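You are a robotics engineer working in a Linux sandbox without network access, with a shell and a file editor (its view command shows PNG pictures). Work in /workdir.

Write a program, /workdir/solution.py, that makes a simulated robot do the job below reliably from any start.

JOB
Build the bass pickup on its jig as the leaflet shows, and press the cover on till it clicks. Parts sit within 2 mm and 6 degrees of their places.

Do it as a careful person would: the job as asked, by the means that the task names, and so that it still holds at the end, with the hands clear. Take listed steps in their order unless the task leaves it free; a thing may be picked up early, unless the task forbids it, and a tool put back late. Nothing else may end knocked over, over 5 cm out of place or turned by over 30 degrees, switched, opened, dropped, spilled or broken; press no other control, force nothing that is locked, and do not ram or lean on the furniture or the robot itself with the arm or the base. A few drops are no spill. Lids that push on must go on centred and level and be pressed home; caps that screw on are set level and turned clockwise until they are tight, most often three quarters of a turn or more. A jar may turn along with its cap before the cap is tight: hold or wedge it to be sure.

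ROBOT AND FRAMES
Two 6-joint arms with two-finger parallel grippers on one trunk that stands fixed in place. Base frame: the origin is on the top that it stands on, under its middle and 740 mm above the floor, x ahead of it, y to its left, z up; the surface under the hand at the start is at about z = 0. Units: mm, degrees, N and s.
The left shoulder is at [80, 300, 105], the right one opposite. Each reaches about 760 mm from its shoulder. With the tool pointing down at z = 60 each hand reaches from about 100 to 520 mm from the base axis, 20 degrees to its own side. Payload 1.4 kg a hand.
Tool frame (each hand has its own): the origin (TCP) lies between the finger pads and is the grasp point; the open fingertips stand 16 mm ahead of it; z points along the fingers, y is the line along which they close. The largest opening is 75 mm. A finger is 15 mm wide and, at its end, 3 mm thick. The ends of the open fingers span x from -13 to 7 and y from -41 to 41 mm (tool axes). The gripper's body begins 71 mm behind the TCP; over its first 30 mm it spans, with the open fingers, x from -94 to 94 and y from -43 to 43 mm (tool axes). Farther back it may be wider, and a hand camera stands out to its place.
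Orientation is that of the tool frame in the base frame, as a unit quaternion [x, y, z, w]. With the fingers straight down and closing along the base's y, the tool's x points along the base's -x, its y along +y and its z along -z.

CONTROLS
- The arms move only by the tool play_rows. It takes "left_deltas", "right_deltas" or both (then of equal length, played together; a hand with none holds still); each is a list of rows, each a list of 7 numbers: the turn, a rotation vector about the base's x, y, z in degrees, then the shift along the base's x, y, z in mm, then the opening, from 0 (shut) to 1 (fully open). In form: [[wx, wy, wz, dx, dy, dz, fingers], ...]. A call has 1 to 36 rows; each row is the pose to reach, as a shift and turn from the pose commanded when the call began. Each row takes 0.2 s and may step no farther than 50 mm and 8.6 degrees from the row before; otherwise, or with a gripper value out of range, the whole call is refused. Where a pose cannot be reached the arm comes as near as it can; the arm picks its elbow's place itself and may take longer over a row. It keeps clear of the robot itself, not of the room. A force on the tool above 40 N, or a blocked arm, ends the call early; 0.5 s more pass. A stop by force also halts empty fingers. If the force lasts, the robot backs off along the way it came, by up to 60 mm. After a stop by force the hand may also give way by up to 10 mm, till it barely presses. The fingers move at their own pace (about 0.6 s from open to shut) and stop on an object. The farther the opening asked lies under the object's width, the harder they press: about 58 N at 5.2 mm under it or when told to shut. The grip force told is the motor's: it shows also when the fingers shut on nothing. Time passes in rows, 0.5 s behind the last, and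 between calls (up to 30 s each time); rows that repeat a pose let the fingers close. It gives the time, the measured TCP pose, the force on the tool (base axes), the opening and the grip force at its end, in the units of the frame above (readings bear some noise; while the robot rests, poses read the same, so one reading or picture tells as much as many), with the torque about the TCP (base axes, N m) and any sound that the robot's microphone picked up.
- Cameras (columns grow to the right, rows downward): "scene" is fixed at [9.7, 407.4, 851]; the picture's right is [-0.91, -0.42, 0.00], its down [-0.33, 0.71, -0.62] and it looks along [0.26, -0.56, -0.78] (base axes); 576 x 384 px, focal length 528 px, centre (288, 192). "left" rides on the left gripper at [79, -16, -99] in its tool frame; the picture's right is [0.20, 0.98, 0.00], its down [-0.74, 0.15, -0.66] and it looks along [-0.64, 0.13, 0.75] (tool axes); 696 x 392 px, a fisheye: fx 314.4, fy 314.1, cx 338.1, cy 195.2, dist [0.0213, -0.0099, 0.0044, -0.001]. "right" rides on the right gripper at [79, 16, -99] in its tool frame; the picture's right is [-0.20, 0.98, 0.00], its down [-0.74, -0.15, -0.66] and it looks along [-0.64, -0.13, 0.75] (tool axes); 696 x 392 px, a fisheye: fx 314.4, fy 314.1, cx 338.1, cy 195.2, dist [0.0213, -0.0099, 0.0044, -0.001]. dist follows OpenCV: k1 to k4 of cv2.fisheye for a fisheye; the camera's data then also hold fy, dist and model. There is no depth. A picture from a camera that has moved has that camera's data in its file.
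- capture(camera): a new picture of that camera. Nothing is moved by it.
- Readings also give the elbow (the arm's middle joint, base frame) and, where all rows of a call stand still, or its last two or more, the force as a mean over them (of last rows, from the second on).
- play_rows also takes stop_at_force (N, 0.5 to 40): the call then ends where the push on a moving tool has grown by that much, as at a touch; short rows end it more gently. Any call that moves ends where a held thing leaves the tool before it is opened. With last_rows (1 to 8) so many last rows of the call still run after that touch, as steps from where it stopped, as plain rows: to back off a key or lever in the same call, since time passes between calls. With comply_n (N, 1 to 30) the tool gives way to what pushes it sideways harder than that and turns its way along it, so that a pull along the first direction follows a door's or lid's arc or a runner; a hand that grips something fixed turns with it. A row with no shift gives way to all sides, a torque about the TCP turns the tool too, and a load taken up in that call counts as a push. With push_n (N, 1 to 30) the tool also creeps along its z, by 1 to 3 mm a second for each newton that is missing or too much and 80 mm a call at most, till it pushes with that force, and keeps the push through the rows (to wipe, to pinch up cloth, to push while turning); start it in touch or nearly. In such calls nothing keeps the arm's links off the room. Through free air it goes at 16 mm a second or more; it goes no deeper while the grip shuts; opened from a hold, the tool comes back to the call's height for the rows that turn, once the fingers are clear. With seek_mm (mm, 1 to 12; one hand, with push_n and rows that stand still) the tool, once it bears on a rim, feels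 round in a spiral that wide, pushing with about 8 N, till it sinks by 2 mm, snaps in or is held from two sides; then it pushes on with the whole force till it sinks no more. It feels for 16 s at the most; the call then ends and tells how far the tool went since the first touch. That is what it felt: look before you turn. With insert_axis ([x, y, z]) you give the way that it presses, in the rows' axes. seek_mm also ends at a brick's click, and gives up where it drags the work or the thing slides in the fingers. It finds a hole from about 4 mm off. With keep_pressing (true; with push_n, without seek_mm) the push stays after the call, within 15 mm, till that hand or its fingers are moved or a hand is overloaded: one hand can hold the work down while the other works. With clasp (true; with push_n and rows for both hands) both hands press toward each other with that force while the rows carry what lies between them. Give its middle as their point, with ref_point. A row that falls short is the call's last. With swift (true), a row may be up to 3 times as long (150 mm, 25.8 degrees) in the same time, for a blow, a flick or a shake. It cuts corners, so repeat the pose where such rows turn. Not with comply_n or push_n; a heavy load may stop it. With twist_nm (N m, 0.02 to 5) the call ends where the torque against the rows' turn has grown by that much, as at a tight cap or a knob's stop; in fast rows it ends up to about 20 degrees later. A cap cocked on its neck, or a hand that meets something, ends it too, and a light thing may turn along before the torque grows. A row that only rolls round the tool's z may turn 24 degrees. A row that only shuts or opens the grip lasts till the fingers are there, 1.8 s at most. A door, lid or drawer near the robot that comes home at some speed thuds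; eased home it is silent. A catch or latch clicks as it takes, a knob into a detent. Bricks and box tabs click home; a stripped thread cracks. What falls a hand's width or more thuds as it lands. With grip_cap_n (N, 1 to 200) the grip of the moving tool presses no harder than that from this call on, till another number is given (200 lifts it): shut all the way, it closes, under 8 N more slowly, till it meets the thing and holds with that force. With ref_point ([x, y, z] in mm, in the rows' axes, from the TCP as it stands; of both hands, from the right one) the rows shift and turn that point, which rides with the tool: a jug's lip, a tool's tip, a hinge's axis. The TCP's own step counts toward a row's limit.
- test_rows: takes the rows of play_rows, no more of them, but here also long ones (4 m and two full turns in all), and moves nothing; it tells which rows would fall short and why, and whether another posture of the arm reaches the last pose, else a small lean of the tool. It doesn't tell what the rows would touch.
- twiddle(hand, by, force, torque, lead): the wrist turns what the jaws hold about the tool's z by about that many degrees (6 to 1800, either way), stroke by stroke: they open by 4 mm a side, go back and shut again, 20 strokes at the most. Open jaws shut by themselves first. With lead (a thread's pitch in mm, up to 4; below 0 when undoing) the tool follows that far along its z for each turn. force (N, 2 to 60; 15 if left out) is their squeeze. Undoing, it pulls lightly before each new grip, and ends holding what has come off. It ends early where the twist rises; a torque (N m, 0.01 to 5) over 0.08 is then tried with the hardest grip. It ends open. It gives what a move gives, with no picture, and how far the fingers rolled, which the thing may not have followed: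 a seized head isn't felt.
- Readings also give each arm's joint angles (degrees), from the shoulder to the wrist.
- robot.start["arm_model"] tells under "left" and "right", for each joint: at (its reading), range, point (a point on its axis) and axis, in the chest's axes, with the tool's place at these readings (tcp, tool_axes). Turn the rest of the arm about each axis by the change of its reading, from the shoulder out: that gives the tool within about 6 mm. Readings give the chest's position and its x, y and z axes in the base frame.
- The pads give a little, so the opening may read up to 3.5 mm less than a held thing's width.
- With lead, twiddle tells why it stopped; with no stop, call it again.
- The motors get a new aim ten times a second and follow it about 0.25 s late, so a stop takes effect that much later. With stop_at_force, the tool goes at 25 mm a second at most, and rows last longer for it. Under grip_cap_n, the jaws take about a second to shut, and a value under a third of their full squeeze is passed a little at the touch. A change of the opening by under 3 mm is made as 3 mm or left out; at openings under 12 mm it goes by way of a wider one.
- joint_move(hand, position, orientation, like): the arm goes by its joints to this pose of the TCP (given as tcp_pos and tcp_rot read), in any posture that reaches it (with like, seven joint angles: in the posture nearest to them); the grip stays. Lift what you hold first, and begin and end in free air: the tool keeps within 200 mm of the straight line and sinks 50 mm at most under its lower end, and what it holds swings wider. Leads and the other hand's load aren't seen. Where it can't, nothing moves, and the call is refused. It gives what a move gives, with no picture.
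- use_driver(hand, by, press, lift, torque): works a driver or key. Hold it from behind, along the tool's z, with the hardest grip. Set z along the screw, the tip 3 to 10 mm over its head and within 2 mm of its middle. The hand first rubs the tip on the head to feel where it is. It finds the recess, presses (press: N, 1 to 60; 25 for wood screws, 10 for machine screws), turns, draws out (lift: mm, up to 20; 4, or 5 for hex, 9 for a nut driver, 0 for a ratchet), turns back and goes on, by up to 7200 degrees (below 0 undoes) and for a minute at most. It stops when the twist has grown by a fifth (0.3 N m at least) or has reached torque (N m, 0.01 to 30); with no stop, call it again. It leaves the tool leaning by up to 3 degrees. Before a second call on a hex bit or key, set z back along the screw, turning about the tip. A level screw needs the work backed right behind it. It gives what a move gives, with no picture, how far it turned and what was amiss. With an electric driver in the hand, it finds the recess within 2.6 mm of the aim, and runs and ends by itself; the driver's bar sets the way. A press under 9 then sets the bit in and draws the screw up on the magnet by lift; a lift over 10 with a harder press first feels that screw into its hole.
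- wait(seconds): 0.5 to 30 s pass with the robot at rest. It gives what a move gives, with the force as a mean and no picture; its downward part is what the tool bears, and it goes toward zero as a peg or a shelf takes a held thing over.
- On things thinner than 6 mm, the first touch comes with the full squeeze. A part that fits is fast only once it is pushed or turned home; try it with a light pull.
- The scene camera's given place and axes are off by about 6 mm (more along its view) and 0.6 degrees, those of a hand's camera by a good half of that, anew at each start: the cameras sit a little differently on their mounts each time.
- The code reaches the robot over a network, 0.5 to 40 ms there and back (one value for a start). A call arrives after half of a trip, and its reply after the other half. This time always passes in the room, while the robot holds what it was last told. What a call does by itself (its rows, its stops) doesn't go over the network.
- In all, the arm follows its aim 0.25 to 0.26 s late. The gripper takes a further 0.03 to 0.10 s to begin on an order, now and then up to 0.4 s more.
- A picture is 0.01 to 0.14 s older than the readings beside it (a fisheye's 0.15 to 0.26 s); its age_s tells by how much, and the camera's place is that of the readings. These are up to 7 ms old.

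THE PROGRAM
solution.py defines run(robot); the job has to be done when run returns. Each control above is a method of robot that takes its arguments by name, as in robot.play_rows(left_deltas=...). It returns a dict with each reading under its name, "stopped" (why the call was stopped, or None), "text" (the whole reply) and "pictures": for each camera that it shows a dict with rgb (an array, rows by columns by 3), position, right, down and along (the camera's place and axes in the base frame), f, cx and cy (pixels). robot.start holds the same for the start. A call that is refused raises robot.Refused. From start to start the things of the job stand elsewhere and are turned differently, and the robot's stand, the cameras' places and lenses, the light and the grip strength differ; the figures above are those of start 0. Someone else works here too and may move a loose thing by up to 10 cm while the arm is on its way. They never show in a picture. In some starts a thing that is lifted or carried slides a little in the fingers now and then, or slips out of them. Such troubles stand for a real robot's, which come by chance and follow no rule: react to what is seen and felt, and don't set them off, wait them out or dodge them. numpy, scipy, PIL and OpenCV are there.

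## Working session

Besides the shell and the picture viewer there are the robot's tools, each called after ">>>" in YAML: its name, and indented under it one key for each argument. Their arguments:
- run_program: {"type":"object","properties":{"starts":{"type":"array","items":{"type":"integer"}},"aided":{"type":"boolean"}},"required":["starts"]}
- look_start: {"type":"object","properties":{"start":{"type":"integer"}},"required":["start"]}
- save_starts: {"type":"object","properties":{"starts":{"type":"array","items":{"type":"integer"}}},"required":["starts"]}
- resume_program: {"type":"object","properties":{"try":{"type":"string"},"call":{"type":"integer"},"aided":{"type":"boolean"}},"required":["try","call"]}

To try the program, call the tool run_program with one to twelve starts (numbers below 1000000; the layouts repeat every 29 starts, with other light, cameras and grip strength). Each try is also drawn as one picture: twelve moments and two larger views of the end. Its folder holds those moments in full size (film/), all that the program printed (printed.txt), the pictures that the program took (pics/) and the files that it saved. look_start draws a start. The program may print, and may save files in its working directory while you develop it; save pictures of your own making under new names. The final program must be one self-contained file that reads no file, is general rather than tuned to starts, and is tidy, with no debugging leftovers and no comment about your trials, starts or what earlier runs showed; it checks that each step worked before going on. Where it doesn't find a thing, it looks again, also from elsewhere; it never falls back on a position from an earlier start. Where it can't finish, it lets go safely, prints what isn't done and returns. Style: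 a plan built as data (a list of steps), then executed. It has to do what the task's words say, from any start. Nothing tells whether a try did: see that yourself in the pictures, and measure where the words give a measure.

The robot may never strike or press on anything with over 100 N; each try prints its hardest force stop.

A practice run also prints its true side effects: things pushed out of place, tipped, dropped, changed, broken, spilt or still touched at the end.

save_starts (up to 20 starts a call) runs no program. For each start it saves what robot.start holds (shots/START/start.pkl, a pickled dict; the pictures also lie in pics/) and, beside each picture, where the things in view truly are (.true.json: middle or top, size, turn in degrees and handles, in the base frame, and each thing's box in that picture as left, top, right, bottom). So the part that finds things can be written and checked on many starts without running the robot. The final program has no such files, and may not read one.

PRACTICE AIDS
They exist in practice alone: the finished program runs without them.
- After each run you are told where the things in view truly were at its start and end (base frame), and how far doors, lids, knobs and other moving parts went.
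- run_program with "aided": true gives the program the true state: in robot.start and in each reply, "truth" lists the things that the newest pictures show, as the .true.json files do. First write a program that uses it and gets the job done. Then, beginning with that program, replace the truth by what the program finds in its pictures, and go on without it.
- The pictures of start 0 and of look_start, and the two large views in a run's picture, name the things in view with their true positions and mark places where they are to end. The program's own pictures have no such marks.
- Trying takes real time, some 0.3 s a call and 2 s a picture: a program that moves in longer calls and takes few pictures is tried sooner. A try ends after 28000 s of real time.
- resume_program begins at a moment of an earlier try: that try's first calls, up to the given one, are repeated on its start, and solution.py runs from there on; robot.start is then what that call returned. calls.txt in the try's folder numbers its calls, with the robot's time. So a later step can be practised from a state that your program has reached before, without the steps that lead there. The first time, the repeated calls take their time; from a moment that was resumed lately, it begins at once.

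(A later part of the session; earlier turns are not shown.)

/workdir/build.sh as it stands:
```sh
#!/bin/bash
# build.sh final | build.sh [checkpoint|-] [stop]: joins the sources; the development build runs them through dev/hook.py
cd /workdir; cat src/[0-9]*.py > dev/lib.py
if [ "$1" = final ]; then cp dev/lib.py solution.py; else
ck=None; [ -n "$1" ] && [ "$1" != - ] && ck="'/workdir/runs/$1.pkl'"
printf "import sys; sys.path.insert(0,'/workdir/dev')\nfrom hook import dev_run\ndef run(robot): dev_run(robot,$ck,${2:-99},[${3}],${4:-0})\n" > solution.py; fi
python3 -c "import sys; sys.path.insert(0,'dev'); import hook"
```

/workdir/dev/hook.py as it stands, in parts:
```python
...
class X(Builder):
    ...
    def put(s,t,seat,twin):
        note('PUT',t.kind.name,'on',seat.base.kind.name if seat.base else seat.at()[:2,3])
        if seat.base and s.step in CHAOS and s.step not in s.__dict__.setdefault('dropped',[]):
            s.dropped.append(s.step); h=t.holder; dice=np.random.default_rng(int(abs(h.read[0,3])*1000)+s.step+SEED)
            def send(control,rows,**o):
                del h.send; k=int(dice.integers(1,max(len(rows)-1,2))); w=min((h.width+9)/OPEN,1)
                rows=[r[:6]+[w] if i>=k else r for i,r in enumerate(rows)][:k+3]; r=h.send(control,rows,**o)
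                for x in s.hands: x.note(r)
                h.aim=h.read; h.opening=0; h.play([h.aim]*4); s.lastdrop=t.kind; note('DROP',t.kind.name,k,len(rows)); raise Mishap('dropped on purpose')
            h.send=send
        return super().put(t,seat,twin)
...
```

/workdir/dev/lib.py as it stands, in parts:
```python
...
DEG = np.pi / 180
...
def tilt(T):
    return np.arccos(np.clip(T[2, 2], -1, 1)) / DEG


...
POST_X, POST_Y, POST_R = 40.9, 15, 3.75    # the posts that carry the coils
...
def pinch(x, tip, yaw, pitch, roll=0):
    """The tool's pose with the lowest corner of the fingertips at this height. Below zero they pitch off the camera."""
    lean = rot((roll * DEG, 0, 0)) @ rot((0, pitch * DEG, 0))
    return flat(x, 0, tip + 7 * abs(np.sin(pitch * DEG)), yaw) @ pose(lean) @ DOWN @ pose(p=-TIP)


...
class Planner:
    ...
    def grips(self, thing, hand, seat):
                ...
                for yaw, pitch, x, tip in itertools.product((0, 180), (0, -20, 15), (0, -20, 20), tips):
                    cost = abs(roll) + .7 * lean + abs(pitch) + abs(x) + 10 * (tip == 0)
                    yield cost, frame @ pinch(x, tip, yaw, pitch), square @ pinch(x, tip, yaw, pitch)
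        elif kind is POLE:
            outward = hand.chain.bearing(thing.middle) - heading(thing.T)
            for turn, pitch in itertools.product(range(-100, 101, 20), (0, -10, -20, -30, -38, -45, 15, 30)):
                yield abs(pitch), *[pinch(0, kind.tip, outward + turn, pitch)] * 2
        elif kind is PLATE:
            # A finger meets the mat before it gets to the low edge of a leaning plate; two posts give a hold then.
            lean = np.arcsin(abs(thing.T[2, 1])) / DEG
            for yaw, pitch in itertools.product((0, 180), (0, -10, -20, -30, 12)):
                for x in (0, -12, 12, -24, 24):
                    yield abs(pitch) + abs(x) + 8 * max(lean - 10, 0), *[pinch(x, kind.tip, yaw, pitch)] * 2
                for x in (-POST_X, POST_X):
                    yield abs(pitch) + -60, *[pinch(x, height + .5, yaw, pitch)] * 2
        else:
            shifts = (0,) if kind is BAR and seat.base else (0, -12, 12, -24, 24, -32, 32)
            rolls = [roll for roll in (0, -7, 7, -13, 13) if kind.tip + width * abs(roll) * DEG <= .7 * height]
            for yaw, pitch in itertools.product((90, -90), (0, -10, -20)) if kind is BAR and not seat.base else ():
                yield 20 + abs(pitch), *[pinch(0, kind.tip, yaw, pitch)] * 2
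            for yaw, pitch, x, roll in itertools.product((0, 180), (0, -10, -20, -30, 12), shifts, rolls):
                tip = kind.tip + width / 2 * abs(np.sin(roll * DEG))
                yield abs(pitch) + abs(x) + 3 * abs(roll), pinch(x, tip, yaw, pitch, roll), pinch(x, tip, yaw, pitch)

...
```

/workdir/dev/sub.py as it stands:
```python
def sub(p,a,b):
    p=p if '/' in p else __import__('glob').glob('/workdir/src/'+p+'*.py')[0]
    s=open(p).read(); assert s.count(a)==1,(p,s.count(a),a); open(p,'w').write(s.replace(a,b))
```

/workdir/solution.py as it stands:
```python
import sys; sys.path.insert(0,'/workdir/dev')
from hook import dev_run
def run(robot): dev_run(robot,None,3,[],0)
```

```bash
cd /workdir; r=$(ls runs | tail -1 | cut -c1-3); for d in runs/${r}_*; do echo $d; sed -n '/STEP 2/,$p' $d/dev.txt | grep -v "  look\|STEP\|END\|PUT\|is built" | sed -E 's/lower (\[[^]]*\]) .* ([^ ]+ F .*)/lower \1 \2/' | cut -c1-130 | tr -s ' '; done
```

```text
runs/048_start157
32 TAKE base plate [255. 471. 14.] t17 left r259 grip [41. 0. 19.] [0. 0. 0.] 50.5
46 held w 36.5 [-1. 0.2 0.7 -0.2 0.2 -0.1]
52 lower [0 0] 0.6,0.1,12.7/-1 F -0.1
65 lower [0 0] 1.1,-0.2,0.3/7 F 6.0
69 SEATED True 0.83 [-0.3 -0. -0. 0.2 -0.8 -0. ] [([328.0, 300.0, 29.0], 90.0, 0)]
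runs/048_start211
76 TAKE base plate [259. 384. 14.] t16 left r216 grip [-41. 0. 19.] [0. 0. 0.] 50.5
93 held w 36.5 [-0.6 -0.5 0.9 0.2 -0.7 -0.8]
100 lower [0 0] -0.9,0.6,11.3/-2 F -0.9
110 lower [0 0] 0.3,0.2,0.1/7 F 9.0
114 SEATED True 0.77 [-0.2 -0.1 0.6 0.1 -0. -0.1] [([278.0, 250.0, 29.0], 90.0, 0)]
runs/048_start215
32 TAKE base plate [253. 468. 14.] t18 left r257 grip [41. 0. 19.] [0. 0. 0.] 50.5
45 held w 36.6 [-0.1 0.2 0.2 -0.1 -0.5 -0.3]
52 lower [0 0] 0.0,0.3,11.3/-1 F -0.7
62 lower [0 0] -0.0,-0.2,0.3/9 F 7.4
66 SEATED True 0.76 [ 0.2 -0.1 -0.3 0.3 -0.6 0. ] [([328.0, 300.0, 29.0], 90.0, 0)]
runs/048_start219
40 TAKE base plate [226. 192. 4.] t6 left r198 grip [41. 0. 19.] [ 0. 0. 180.] 50.5
55 held w 36.6 [-0.7 -0.5 0.9 -0.2 0.6 0.1]
61 lower [0 0] 0.7,1.2,8.2/-4 F -1.2
74 lower [0 0] -0.2,-0.8,0.2/5 F 4.0
78 SEATED True 0.69 [-0.1 0. 0.1 -0.3 0.2 -0.3] [([328.0, -50.0, 29.0], 90.0, 0)]
runs/048_start223
72 TAKE base plate [237. 461. 18.] t1 left r239 grip [41. 0. 19.] [0. 0. 0.] 50.5
88 held w 36.4 [-1. 0.1 0.4 0. 0.2 0. ]
89 TEST 6 row 5, 6 (row 5: joint 6 at its end (1 is at the shoulder); short by 31.0 mm and 162.0 deg
94 lower [0 0] -0.8,1.3,13.0/-2 F 0.5
105 lower [0 0] 0.1,-0.5,0.1/7 F 7.3
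109 SEATED True 0.84 [ 0.1 -0.2 -0.3 -0.1 -0.6 -0.1] [([278.0, 250.0, 29.0], -90.0, 0)]
runs/048_start226
38 TAKE base plate [295. 324. 8.] t13 left r237 grip [-41. 0. 19.] [0. 0. 0.] 50.5
53 held w 36.5 [ 0.8 -0.2 0.8 -0.3 -0. -0.1]
60 lower [0 0] 0.4,0.9,12.6/-0 F -2.2
73 lower [0 0] 0.1,-0.5,-0.5/10 F 8.8
77 SEATED True 0.86 [-0.3 0.3 0.2 0.1 -0.1 0.1] [([328.0, 250.0, 29.0], 90.0, 0)]
runs/048_start229
40 TAKE base plate [221. 52. 15.] t3 left r296 grip [-41. 0. 19.] [ 0. 0. 180.] 50.5
52 held w 36.5 [ 0.9 0.4 0.6 -0.5 -0.6 0.9]
58 lower [0 0] 0.5,1.4,10.3/-0 F 0.2
67 lower [0 0] 0.2,-0.7,0.4/9 F 5.3
71 SEATED True 0.83 [-0.1 -0.1 0. -0.5 0.7 0. ] [([328.0, 150.0, 29.0], 90.0, 0)]
runs/048_start232
75 TAKE base plate [242. -0. 7.] t5 right r351 grip [41. 0. 19.] [0. 0. 0.] 50.5
93 held w 36.5 [ 0.4 0. -0.1 -0. 0.1 0.3]
98 lower [0 0] -1.3,1.5,13.0/-2 F 0.3
109 lower [0 0] 0.5,-0.6,-0.4/8 F 5.9
113 SEATED True 0.82 [ 0.4 -0.1 -0.8 -0.4 -0.5 -0.1] [([328.0, -50.0, 29.0], -90.0, 0)]
```

```bash
cd /workdir; python3 - <<'E'
import sys; sys.path.insert(0,'dev')
from sub import sub
sub('70','''            # A finger meets the mat before it gets to the low edge of a leaning plate; two posts give a hold then.
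            lean = np.arcsin(abs(thing.T[2, 1])) / DEG
            for yaw, pitch in itertools.product((0, 180), (0, -10, -20, -30, 12)):
                for x in (0, -12, 12, -24, 24):
                    yield abs(pitch) + abs(x) + 8 * max(lean - 10, 0), *[pinch(x, kind.tip, yaw, pitch)] * 2
                for x in (-POST_X, POST_X):
                    yield abs(pitch) + -60, *[pinch(x, height + .5, yaw, pitch)] * 2
''','''            # Two of its posts give a better hold than its thin edges, and can be got at whatever it leans on.
            for yaw, pitch in itertools.product((0, 180), (0, -10, -20, -30, 12)):
                for x in (-POST_X, POST_X):
                    yield abs(pitch), *[pinch(x, height + .5, yaw, pitch)] * 2
                for x in (0, -12, 12, -24, 24):
                    yield abs(pitch) + abs(x) + 25 + tilt(thing.T), *[pinch(x, kind.tip, yaw, pitch)] * 2
''')
sub('dev/hook.py',"k=int(dice.integers(1,max(len(rows)-1,2)))","k=int(dice.integers(max(len(rows)-7,1) if SEED<0 else 1,max(len(rows)-1,2)))")
sub('dev/hook.py',"+s.step+SEED)","+s.step+abs(SEED))")
E
./build.sh - 3 2 -1; cat > dev/brief.sh <<'E'
#!/bin/bash
# brief.sh RUN [first step]: takes, drops, landings and troubles of a development run
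cd /workdir; for d in runs/$1_*; do echo "== $d"; sed -n "/STEP ${2:-1} /,\$p" $d/dev.txt | grep "TAKE\|DROP\|LANDED\|PRINT\|SEATED\|CRASH" | grep -v "is built\|on purpose" | sed -E 's/ grip \[ *(-?[0-9]+)[^]]*\].*/ x\1/; s/(SEATED [A-Za-z]+).*/\1/; s/PRINT Trying again://; s/base plate/plate/g; s/pole piece/pole/g; s/\.0\b//g' | cut -c1-150 | tr -s ' ' | tr '\n' ';'; echo; done
E
chmod +x dev/brief.sh
```

```text
(no output)
```

>>> run_program:
  starts: [224,225,227,228,230,231]
  aided: true

```text
start 224: the program ran to its end; ended at 179 s after 141 calls; force stops 0; side effects: none; picture: runs/049_start224/film.png
truly, at the start (base frame, mm): brass base plate middle [426.0, 413.0, 9.0], turned -121.0 degrees; alnico bar middle [358.0, 435.0, 18.0], turned -90.0 degrees; wound coil middle [489.0, 218.0, 6.0], turned -121.0 degrees; wound coil middle [382.0, 27.0, 6.0], turned 49.0 degrees; pole piece middle [215.0, -46.0, 11.0], turned -61.0 degrees; pole piece middle [260.0, -53.0, 11.0], turned 49.0 degrees; pole piece middle [128.0, 80.0, 11.0], turned 94.0 degrees; pole piece middle [238.0, 314.0, 11.0], turned 115.0 degrees; pole piece middle [309.0, 180.0, 20.0], turned -47.0 degrees; pole piece middle [248.0, 187.0, 11.0], turned -106.0 degrees; pole piece middle [392.0, 152.0, 11.0], turned 41.0 degrees; pickup cover middle [400.0, 273.0, 11.0], turned -92.0 degrees; red bass body middle [383.0, -424.0, 32.0], turned -90.0 degrees; bridge bar middle [438.0, -145.0, 5.0], turned -90.0 degrees; brass saddle middle [318.0, -145.0, 8.0], turned -94.0 degrees; brass saddle middle [258.0, -145.0, 8.0], turned -84.0 degrees
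truly, at the end (base frame, mm): brass base plate middle [328.0, 250.0, 29.0], turned 90.0 degrees; alnico bar middle [358.0, 435.0, 18.0], turned -90.0 degrees; wound coil middle [489.0, 218.0, 6.0], turned -121.0 degrees; wound coil middle [382.0, 27.0, 6.0], turned 49.0 degrees; pole piece middle [128.0, 80.0, 11.0], turned 94.0 degrees; pole piece middle [238.0, 314.0, 11.0], turned 115.0 degrees; pole piece middle [359.0, 132.0, 11.0], turned -50.0 degrees; pole piece middle [248.0, 187.0, 11.0], turned -106.0 degrees; pole piece middle [204.0, 54.0, 11.0], turned 149.0 degrees; pickup cover middle [400.0, 273.0, 11.0], turned -92.0 degrees; red bass body middle [383.0, -424.0, 32.0], turned -90.0 degrees; brass saddle middle [318.0, -85.0, 8.0], turned -79.0 degrees; pickup leaflet middle [639.0, 240.0, 133.0], turned -88.0 degrees; knurled post nut middle [398.0, -85.0, 5.0], turned 90.0 degrees; brass saddle middle [318.0, -145.0, 8.0], turned -94.0 degrees
141 The pickup is built and its cover has clicked.

start 225: the program ran to its end; ended at 172 s after 141 calls; force stops 0; side effects: none; picture: runs/049_start225/film.png
truly, at the start (base frame, mm): brass base plate middle [173.0, 26.0, 9.0], turned -176.0 degrees; alnico bar middle [337.0, 249.0, 8.0], turned -101.0 degrees; wound coil middle [359.0, -125.0, 6.0], turned 108.0 degrees; wound coil middle [462.0, 13.0, 6.0], turned -173.0 degrees; pole piece middle [267.0, 70.0, 11.0], turned -105.0 degrees; pole piece middle [283.0, -243.0, 11.0], turned 54.0 degrees; pole piece middle [124.0, -138.0, 11.0], turned -164.0 degrees; pole piece middle [239.0, 151.0, 11.0], turned 60.0 degrees; pole piece middle [245.0, 113.0, 11.0], turned -25.0 degrees; pole piece middle [515.0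, -159.0, 11.0], turned 24.0 degrees; pole piece middle [427.0, -60.0, 11.0], turned 164.0 degrees; pole piece middle [362.0, 38.0, 20.0], turned -175.0 degrees; pickup cover middle [456.0, 138.0, 11.0], turned -112.0 degrees; knurled post nut middle [398.0, -285.0, 5.0], turned 90.0 degrees; knurled post nut middle [458.0, -285.0, 5.0], turned 90.0 degrees; bridge bar middle [438.0, -345.0, 5.0], turned -90.0 degrees
truly, at the end (base frame, mm): brass base plate middle [328.0, 50.0, 29.0], turned 90.0 degrees; alnico bar middle [337.0, 249.0, 8.0], turned -101.0 degrees; wound coil middle [359.0, -125.0, 6.0], turned 108.0 degrees; wound coil middle [462.0, 13.0, 6.0], turned -173.0 degrees; pole piece middle [267.0, 70.0, 11.0], turned -105.0 degrees; pole piece middle [283.0, -243.0, 11.0], turned 54.0 degrees; pole piece middle [124.0, -138.0, 11.0], turned -164.0 degrees; pole piece middle [239.0, 151.0, 11.0], turned 60.0 degrees; pole piece middle [245.0, 113.0, 11.0], turned -25.0 degrees; pole piece middle [515.0, -159.0, 11.0], turned 24.0 degrees; pole piece middle [427.0, -60.0, 11.0], turned 164.0 degrees; pickup cover middle [456.0, 138.0, 11.0], turned -112.0 degrees; brass saddle middle [258.0, -345.0, 8.0], turned -84.0 degrees; brass saddle middle [318.0, -345.0, 8.0], turned -94.0 degrees; brass saddle middle [258.0, -285.0, 8.0], turned -99.0 degrees; brass saddle middle [318.0, -285.0, 8.0], turned -79.0 degrees
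141 The pickup is built and its cover has clicked.

start 227: the program ran to its end; ended at 240 s after 177 calls; force stops 0; side effects: none; picture: runs/049_start227/film.png
truly, at the start (base frame, mm): brass base plate middle [274.0, 224.0, 12.0], turned 146.0 degrees; alnico bar middle [358.0, 135.0, 18.0], turned -90.0 degrees; wound coil middle [426.0, -215.0, 6.0], turned 178.0 degrees; wound coil middle [459.0, -10.0, 6.0], turned -126.0 degrees; pole piece middle [335.0, -162.0, 11.0], turned -179.0 degrees; pole piece middle [308.0, -347.0, 11.0], turned 104.0 degrees; pole piece middle [356.0, -95.0, 20.0], turned 61.0 degrees; pole piece middle [401.0, -131.0, 11.0], turned 64.0 degrees; pole piece middle [401.0, 38.0, 11.0], turned -146.0 degrees; pole piece middle [412.0, -283.0, 11.0], turned 9.0 degrees; pickup cover middle [163.0, 10.0, 11.0], turned -33.0 degrees; knurled post nut middle [398.0, -385.0, 5.0], turned 90.0 degrees; knurled post nut middle [458.0, -385.0, 5.0], turned 90.0 degrees; brass saddle middle [318.0, -385.0, 8.0], turned -79.0 degrees; bridge bar middle [438.0, -445.0, 5.0], turned -90.0 degrees; brass saddle middle [258.0, -385.0, 8.0], turned -99.0 degrees
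truly, at the end (base frame, mm): brass base plate middle [328.0, -50.0, 29.0], turned 90.0 degrees; alnico bar middle [358.0, 135.0, 18.0], turned -90.0 degrees; wound coil middle [426.0, -215.0, 6.0], turned 178.0 degrees; wound coil middle [459.0, -10.0, 6.0], turned -126.0 degrees; pole piece middle [248.0, -15.0, 11.0], turned -109.0 degrees; pole piece middle [335.0, -162.0, 11.0], turned -179.0 degrees; pole piece middle [308.0, -347.0, 11.0], turned 104.0 degrees; pole piece middle [248.0, -63.0, 11.0], turned 61.0 degrees; pole piece middle [401.0, 38.0, 11.0], turned -146.0 degrees; pole piece middle [162.0, -99.0, 11.0], turned 18.0 degrees; pole piece middle [412.0, -283.0, 11.0], turned 9.0 degrees; pickup cover middle [163.0, 10.0, 11.0], turned -33.0 degrees; brass saddle middle [258.0, -445.0, 8.0], turned -84.0 degrees; brass saddle middle [258.0, -385.0, 8.0], turned -99.0 degrees; brass saddle middle [318.0, -445.0, 8.0], turned -94.0 degrees; brass saddle middle [318.0, -385.0, 8.0], turned -79.0 degrees
177 The pickup is built and its cover has clicked.

start 228: the program ran to its end; ended at 130 s after 102 calls; force stops 0; side effects: none; picture: runs/049_start228/film.png
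truly, at the start (base frame, mm): brass base plate middle [393.0, 247.0, 20.0], turned -111.0 degrees; alnico bar middle [358.0, 390.0, 18.0], turned -91.0 degrees; wound coil middle [387.0, 286.0, 6.0], turned 166.0 degrees; wound coil middle [159.0, 202.0, 6.0], turned 78.0 degrees; pole piece middle [179.0, -50.0, 11.0], turned -179.0 degrees; pole piece middle [506.0, 33.0, 11.0], turned -74.0 degrees; pole piece middle [511.0, 307.0, 11.0], turned 148.0 degrees; pole piece middle [244.0, 230.0, 11.0], turned 56.0 degrees; pole piece middle [205.0, 30.0, 11.0], turned 165.0 degrees; pole piece middle [366.0, 86.0, 11.0], turned -35.0 degrees; pole piece middle [236.0, 163.0, 11.0], turned 69.0 degrees; pole piece middle [425.0, -33.0, 11.0], turned -27.0 degrees; pickup cover middle [329.0, 528.0, 11.0], turned -65.0 degrees; bridge bar middle [438.0, -195.0, 5.0], turned -90.0 degrees; brass saddle middle [318.0, -195.0, 8.0], turned -94.0 degrees; red bass body middle [383.0, -474.0, 32.0], turned -90.0 degrees
truly, at the end (base frame, mm): brass base plate middle [328.0, 200.0, 29.0], turned 90.0 degrees; alnico bar middle [358.0, 390.0, 18.0], turned -91.0 degrees; wound coil middle [387.0, 286.0, 6.0], turned 166.0 degrees; wound coil middle [159.0, 202.0, 6.0], turned 78.0 degrees; pole piece middle [179.0, -50.0, 11.0], turned -179.0 degrees; pole piece middle [506.0, 33.0, 11.0], turned -74.0 degrees; pole piece middle [511.0, 307.0, 11.0], turned 148.0 degrees; pole piece middle [244.0, 230.0, 11.0], turned 56.0 degrees; pole piece middle [205.0, 30.0, 11.0], turned 165.0 degrees; pole piece middle [366.0, 86.0, 11.0], turned -35.0 degrees; pole piece middle [236.0, 163.0, 11.0], turned 69.0 degrees; pickup cover middle [329.0, 528.0, 11.0], turned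 -65.0 degrees; red bass body middle [383.0, -474.0, 32.0], turned -90.0 degrees; brass saddle middle [318.0, -135.0, 8.0], turned -79.0 degrees; brass saddle middle [318.0, -195.0, 8.0], turned -94.0 degrees; pickup leaflet middle [636.0, 195.0, 133.0], turned -91.0 degrees
102 The pickup is built and its cover has clicked.

start 230: the program ran to its end; ended at 384 s after 310 calls; force stops 0; side effects: none; picture: runs/049_start230/film.png
truly, at the start (base frame, mm): brass base plate middle [273.0, 91.0, 24.0], turned -21.0 degrees; alnico bar middle [358.0, 135.0, 18.0], turned -90.0 degrees; wound coil middle [142.0, -105.0, 6.0], turned 158.0 degrees; wound coil middle [469.0, -212.0, 6.0], turned -83.0 degrees; pole piece middle [310.0, -158.0, 11.0], turned 116.0 degrees; pole piece middle [232.0, -27.0, 11.0], turned -86.0 degrees; pole piece middle [354.0, -182.0, 11.0], turned -160.0 degrees; pole piece middle [291.0, -74.0, 20.0], turned -124.0 degrees; pole piece middle [447.0, 27.0, 11.0], turned 143.0 degrees; pole piece middle [155.0, -13.0, 11.0], turned 136.0 degrees; pole piece middle [213.0, -55.0, 11.0], turned 108.0 degrees; pole piece middle [402.0, -145.0, 11.0], turned -81.0 degrees; pickup cover middle [444.0, 232.0, 11.0], turned -149.0 degrees; knurled post nut middle [398.0, -385.0, 5.0], turned 90.0 degrees; knurled post nut middle [458.0, -385.0, 5.0], turned 90.0 degrees; brass saddle middle [318.0, -385.0, 8.0], turned -79.0 degrees
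truly, at the end (base frame, mm): brass base plate middle [328.0, -50.0, 29.0], turned -90.0 degrees; alnico bar middle [358.0, 135.0, 18.0], turned -90.0 degrees; wound coil middle [142.0, -105.0, 6.0], turned 158.0 degrees; wound coil middle [469.0, -212.0, 6.0], turned -83.0 degrees; pole piece middle [310.0, -158.0, 11.0], turned 116.0 degrees; pole piece middle [232.0, -27.0, 11.0], turned -86.0 degrees; pole piece middle [354.0, -182.0, 11.0], turned -160.0 degrees; pole piece middle [249.0, -69.0, 11.0], turned -127.0 degrees; pole piece middle [447.0, 27.0, 11.0], turned 143.0 degrees; pole piece middle [155.0, -13.0, 11.0], turned 136.0 degrees; pole piece middle [213.0, -55.0, 11.0], turned 108.0 degrees; pickup cover middle [444.0, 232.0, 11.0], turned -149.0 degrees; brass saddle middle [258.0, -445.0, 8.0], turned -84.0 degrees; brass saddle middle [258.0, -385.0, 8.0], turned -99.0 degrees; brass saddle middle [318.0, -445.0, 8.0], turned -94.0 degrees; brass saddle middle [318.0, -385.0, 8.0], turned -79.0 degrees
310 The pickup is built and its cover has clicked.

start 231: the program ran to its end; ended at 152 s after 107 calls; force stops 0; side effects: none; picture: runs/049_start231/film.png
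truly, at the start (base frame, mm): brass base plate middle [398.0, 49.0, 15.0], turned -176.0 degrees; alnico bar middle [358.0, 135.0, 18.0], turned -90.0 degrees; wound coil middle [189.0, -129.0, 6.0], turned -34.0 degrees; wound coil middle [198.0, -32.0, 6.0], turned 3.0 degrees; pole piece middle [504.0, -140.0, 11.0], turned -86.0 degrees; pole piece middle [410.0, -149.0, 11.0], turned 25.0 degrees; pole piece middle [443.0, -54.0, 11.0], turned -26.0 degrees; pole piece middle [227.0, -72.0, 11.0], turned 100.0 degrees; pole piece middle [474.0, -197.0, 11.0], turned 97.0 degrees; pole piece middle [400.0, -225.0, 11.0], turned -32.0 degrees; pole piece middle [361.0, -166.0, 11.0], turned -57.0 degrees; pole piece middle [119.0, -139.0, 11.0], turned -56.0 degrees; pickup cover middle [128.0, 83.0, 11.0], turned -98.0 degrees; knurled post nut middle [398.0, -385.0, 5.0], turned 90.0 degrees; knurled post nut middle [458.0, -385.0, 5.0], turned 90.0 degrees; brass saddle middle [318.0, -385.0, 8.0], turned -79.0 degrees
truly, at the end (base frame, mm): brass base plate middle [328.0, -50.0, 29.0], turned 90.0 degrees; alnico bar middle [358.0, 135.0, 18.0], turned -90.0 degrees; wound coil middle [189.0, -129.0, 6.0], turned -34.0 degrees; wound coil middle [198.0, -32.0, 6.0], turned 3.0 degrees; pole piece middle [504.0, -140.0, 11.0], turned -86.0 degrees; pole piece middle [443.0, -54.0, 11.0], turned -26.0 degrees; pole piece middle [227.0, -72.0, 11.0], turned 100.0 degrees; pole piece middle [400.0, -225.0, 11.0], turned -32.0 degrees; pole piece middle [361.0, -166.0, 11.0], turned -57.0 degrees; pole piece middle [119.0, -139.0, 11.0], turned -56.0 degrees; pickup cover middle [128.0, 83.0, 11.0], turned -98.0 degrees; brass saddle middle [258.0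, -445.0, 8.0], turned -84.0 degrees; brass saddle middle [258.0, -385.0, 8.0], turned -99.0 degrees; brass saddle middle [318.0, -445.0, 8.0], turned -94.0 degrees; brass saddle middle [318.0, -385.0, 8.0], turned -79.0 degrees; knurled post nut middle [398.0, -385.0, 5.0], turned 90.0 degrees
107 The pickup is built and its cover has clicked.
```

```bash
cd /workdir; r=$(ls runs | tail -1 | cut -c1-3); dev/brief.sh $r 2
```

```text
== runs/049_start224
75 TAKE plate [423. 417. 1.] t0 left r382 x41;97 DROP plate 19 22;103 LANDED plate [([328, 291, 35], 123, 7)] found [([326, 296, 27], 7)];105 TAKE plate [326. 296. 27.] t7 left r266 x-41;141 SEATED True;
== runs/049_start225
77 TAKE plate [166. 26. 1.] t0 left r294 x41;97 DROP plate 10 13;103 LANDED plate [([282, 52, 31], 112, 2)] found [([276, 51, 23], 1)];105 TAKE plate [276. 51. 23.] t1 left r329 x-41;141 SEATED True;
== runs/049_start227
113 TAKE plate [270. 224. 4.] t3 left r223 x41;129 DROP plate 9 12;137 LANDED plate [([288, 23, 20], 90, 26)] found [([287, 22, 13], 27)];139 TAKE plate [287. 22. 13.] t27 left r358 x41;177 SEATED True;
== runs/049_start228
38 TAKE plate [391. 247. 12.] t2 left r336 x41;53 DROP plate 14 17;62 LANDED plate [([315, 229, 29], 155, 0)] found [([313, 232, 22], 0)];64 TAKE plate [313. 232. 22.] t0 left r262 x-41;102 SEATED True;
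== runs/049_start230
78 TAKE plate [267. 91. 17.] t21 left r294 x41;97 DROP plate 11 14;107 LANDED plate [([291, -11, 23], -79, 23)] found [([289, -14, 16], 23)];111 TAKE plate [289. -14. 16.] t23 left r388 x41;247 the plate doesn't go in.;276 TAKE plate [156. 146. 1.] t0 left r181 x41;310 SEATED True;
== runs/049_start231
40 TAKE plate [404. 51. 7.] t6 left r425 x-41;58 DROP plate 9 12;68 LANDED plate [([373, -14, 23], 123, 18)] found [([378, -13, 16], 18)];71 TAKE plate [378. -13. 16.] t18 left r446 x46;107 SEATED True;
```

```bash
cd /workdir && cat build.sh && wc -l src/*.py && sed -n '/111 TAKE/,/247 PRINT/p' runs/049_start230/dev.txt | cut -c1-220 | head -150
```

```text
#!/bin/bash
# build.sh final | build.sh [checkpoint|-] [stop]: joins the sources; the development build runs them through dev/hook.py
cd /workdir; cat src/[0-9]*.py > dev/lib.py
if [ "$1" = final ]; then cp dev/lib.py solution.py; else
ck=None; [ -n "$1" ] && [ "$1" != - ] && ck="'/workdir/runs/$1.pkl'"
printf "import sys; sys.path.insert(0,'/workdir/dev')\nfrom hook import dev_run\ndef run(robot): dev_run(robot,$ck,${2:-99},[${3}],${4:-0})\n" > solution.py; fi
python3 -c "import sys; sys.path.insert(0,'dev'); import hook"
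   123 src/10_geometry.py
   212 src/20_shapes.py
   217 src/30_pictures.py
   189 src/40_filter.py
   498 src/50_bench.py
   181 src/60_hand.py
   606 src/70_builder.py
  2026 total
111 TAKE base plate [289. -14.  16.] t23 left r388 grip [41.  0. 19.] [  0.   0. 180.] 50.5
113   look l 0.3s ba64 po91 ji95 co100 po87 ra100 po76 co89 po94 po60 ba92 st96
124   look l 0.3s ba75 po93 ji89 co100 po89 po79 ba89 st100
129   look l 0.5s ba76 po91 ji83 co100 po87 po56 po100 po100 *ba27! st100
129   held w 36.3 [ 0.6  0.   1.4 -0.  -0.   0. ]
130 PUT base plate on jig
132   look l 0.3s po91 ji90 co100 po92 po98 po98 po76 po98 *ba14!
134   lower [0 0] 0.0,-0.8,11.9/-4 F -0.5
135   look l 0.3s po87 ji94 co100 po92 po96 po95 po89 po98 *ba14!
148   lower [0 0] 0.4,-0.1,10.0/-5 0.8,-0.6,7.5/-5 0.7,-0.7,7.7/-5 0.7,-0.7,7.6/-5 0.7,-0.5,7.6/-4 0.6,-0.5,7.6/-4 0.6,-0.3,7.4/-4 0.5,-0.4,7.5/-3 -0.3,0.1,7.8/-1 -0.4,0.3,7.7/0 -0.4,0.3,7.2/2 -0.6,0.2,7.5/3 -0.6,0.2,7.5
151   lower [0 0] 0.1,-0.1,6.8/6 0.0,-0.1,6.8/7 F 5.4
154   lower [0 0] 0.4,0.7,11.0/-6 F 0.3
155   look l 0.4s po91 ji94 co100 po85 po93 po89 po100 po94 po98 *ba16!
165   lower [0 0] 0.2,0.5,9.9/-5 -0.5,-0.1,7.4/-6 -0.4,-0.0,7.3/-5 0.0,-0.5,7.3/-4 -0.0,-0.6,7.4/-3 -0.0,-0.6,7.6/-1 -0.1,-0.6,7.3/0 -0.1,-0.6,7.3/0 -0.1,-0.7,7.5/0 -0.1,-0.7,7.2/2 F 1.3
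171   lower [0 0] -0.0,-1.0,6.2/1 -0.4,-0.7,6.6/2 -0.1,-0.4,7.0/3 -0.1,-0.4,6.9/4 -0.0,-0.4,6.8/5 F 2.5
174   lower [1 0] 1.6,1.2,12.0/-5 F -0.2
175   look l 0.4s po91 ji91 co100 po91 po98 po89 po100 po80 po98 *ba15!
187   lower [1 0] 0.8,-0.2,10.7/-4 1.0,-0.3,9.2/-4 1.5,0.1,7.3/-4 1.5,0.0,7.3/-3 1.5,-0.4,7.6/-1 1.5,-0.4,7.6/-2 1.5,-0.4,7.6/-2 1.4,-0.2,7.4/-1 1.3,-0.1,7.2/-0 1.1,-0.2,7.2/1 1.1,-0.2,7.2/3 0.9,-0.4,7.2/4 F 0.6
189   lower [1 0] 0.7,-0.3,7.0/6 F 4.5
194   lower [-1  0] -1.7,-0.2,17.3/-4 -1.3,-0.0,14.8/-3 -1.1,-0.5,11.4/-4 F -2.0
195   look l 0.3s po91 ji92 co100 po93 po98 po95 po90 po96 *ba16!
204   lower [-1  0] -0.8,0.3,9.3/-4 -0.6,-0.3,7.0/-5 -0.5,-0.3,6.9/-4 -0.6,-0.3,7.1/-2 -0.8,-0.0,7.0/-1 -0.7,-0.1,7.0/0 -0.8,-0.2,7.3/2 -0.9,-0.2,7.1/3 -0.7,0.1,6.9/5 F 2.2
208   lower [-1  0] -0.6,-0.5,6.6/4 -1.0,-0.1,6.5/5 -1.2,0.1,6.6/6 F 2.6
211   lower [0 1] 0.7,1.5,11.8/-5 F -1.7
212   look l 0.4s po91 ji93 co100 po91 po96 po92 po100 po78 po98 *ba13!
223   lower [0 1] -0.3,1.5,9.4/-6 0.5,2.0,7.7/-7 -0.2,0.8,7.7/-7 -0.2,0.8,7.2/-6 -0.0,1.1,6.9/-5 -0.3,0.7,7.4/-3 0.4,1.2,6.6/-2 0.2,1.0,6.8/-1 -0.0,0.9,7.0/1 -0.0,1.0,6.9/2 -0.0,0.7,6.7/3 F 2.4
229   lower [0 1] 0.2,0.5,6.4/3 0.1,0.4,6.8/4 0.1,0.4,6.8/4 -0.1,0.9,6.6/4 -0.2,0.8,6.5/6 F 2.2
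232   lower [ 0 -1] 1.3,-0.6,11.0/-6 F -1.3
233   look l 0.4s po96 ji92 co100 po93 po98 po95 po100 po97 po98 *ba16!
242   lower [ 0 -1] -0.3,0.0,10.8/-6 -1.2,-0.6,12.1/-4 -0.6,-0.3,10.0/-3 0.4,-0.4,7.4/-4 0.5,-0.8,7.3/-4 -0.0,-1.2,7.8/-2 0.2,-1.1,7.3/-1 -0.2,-1.1,7.5/0 -0.3,-1.2,7.4/2 F 0.5
246   lower [ 0 -1] 0.0,-1.1,6.9/2 -0.0,-1.1,6.9/3 -0.1,-1.5,7.0/5 F 2.6
247 PRINT Trying again: the base plate doesn't go in.
```

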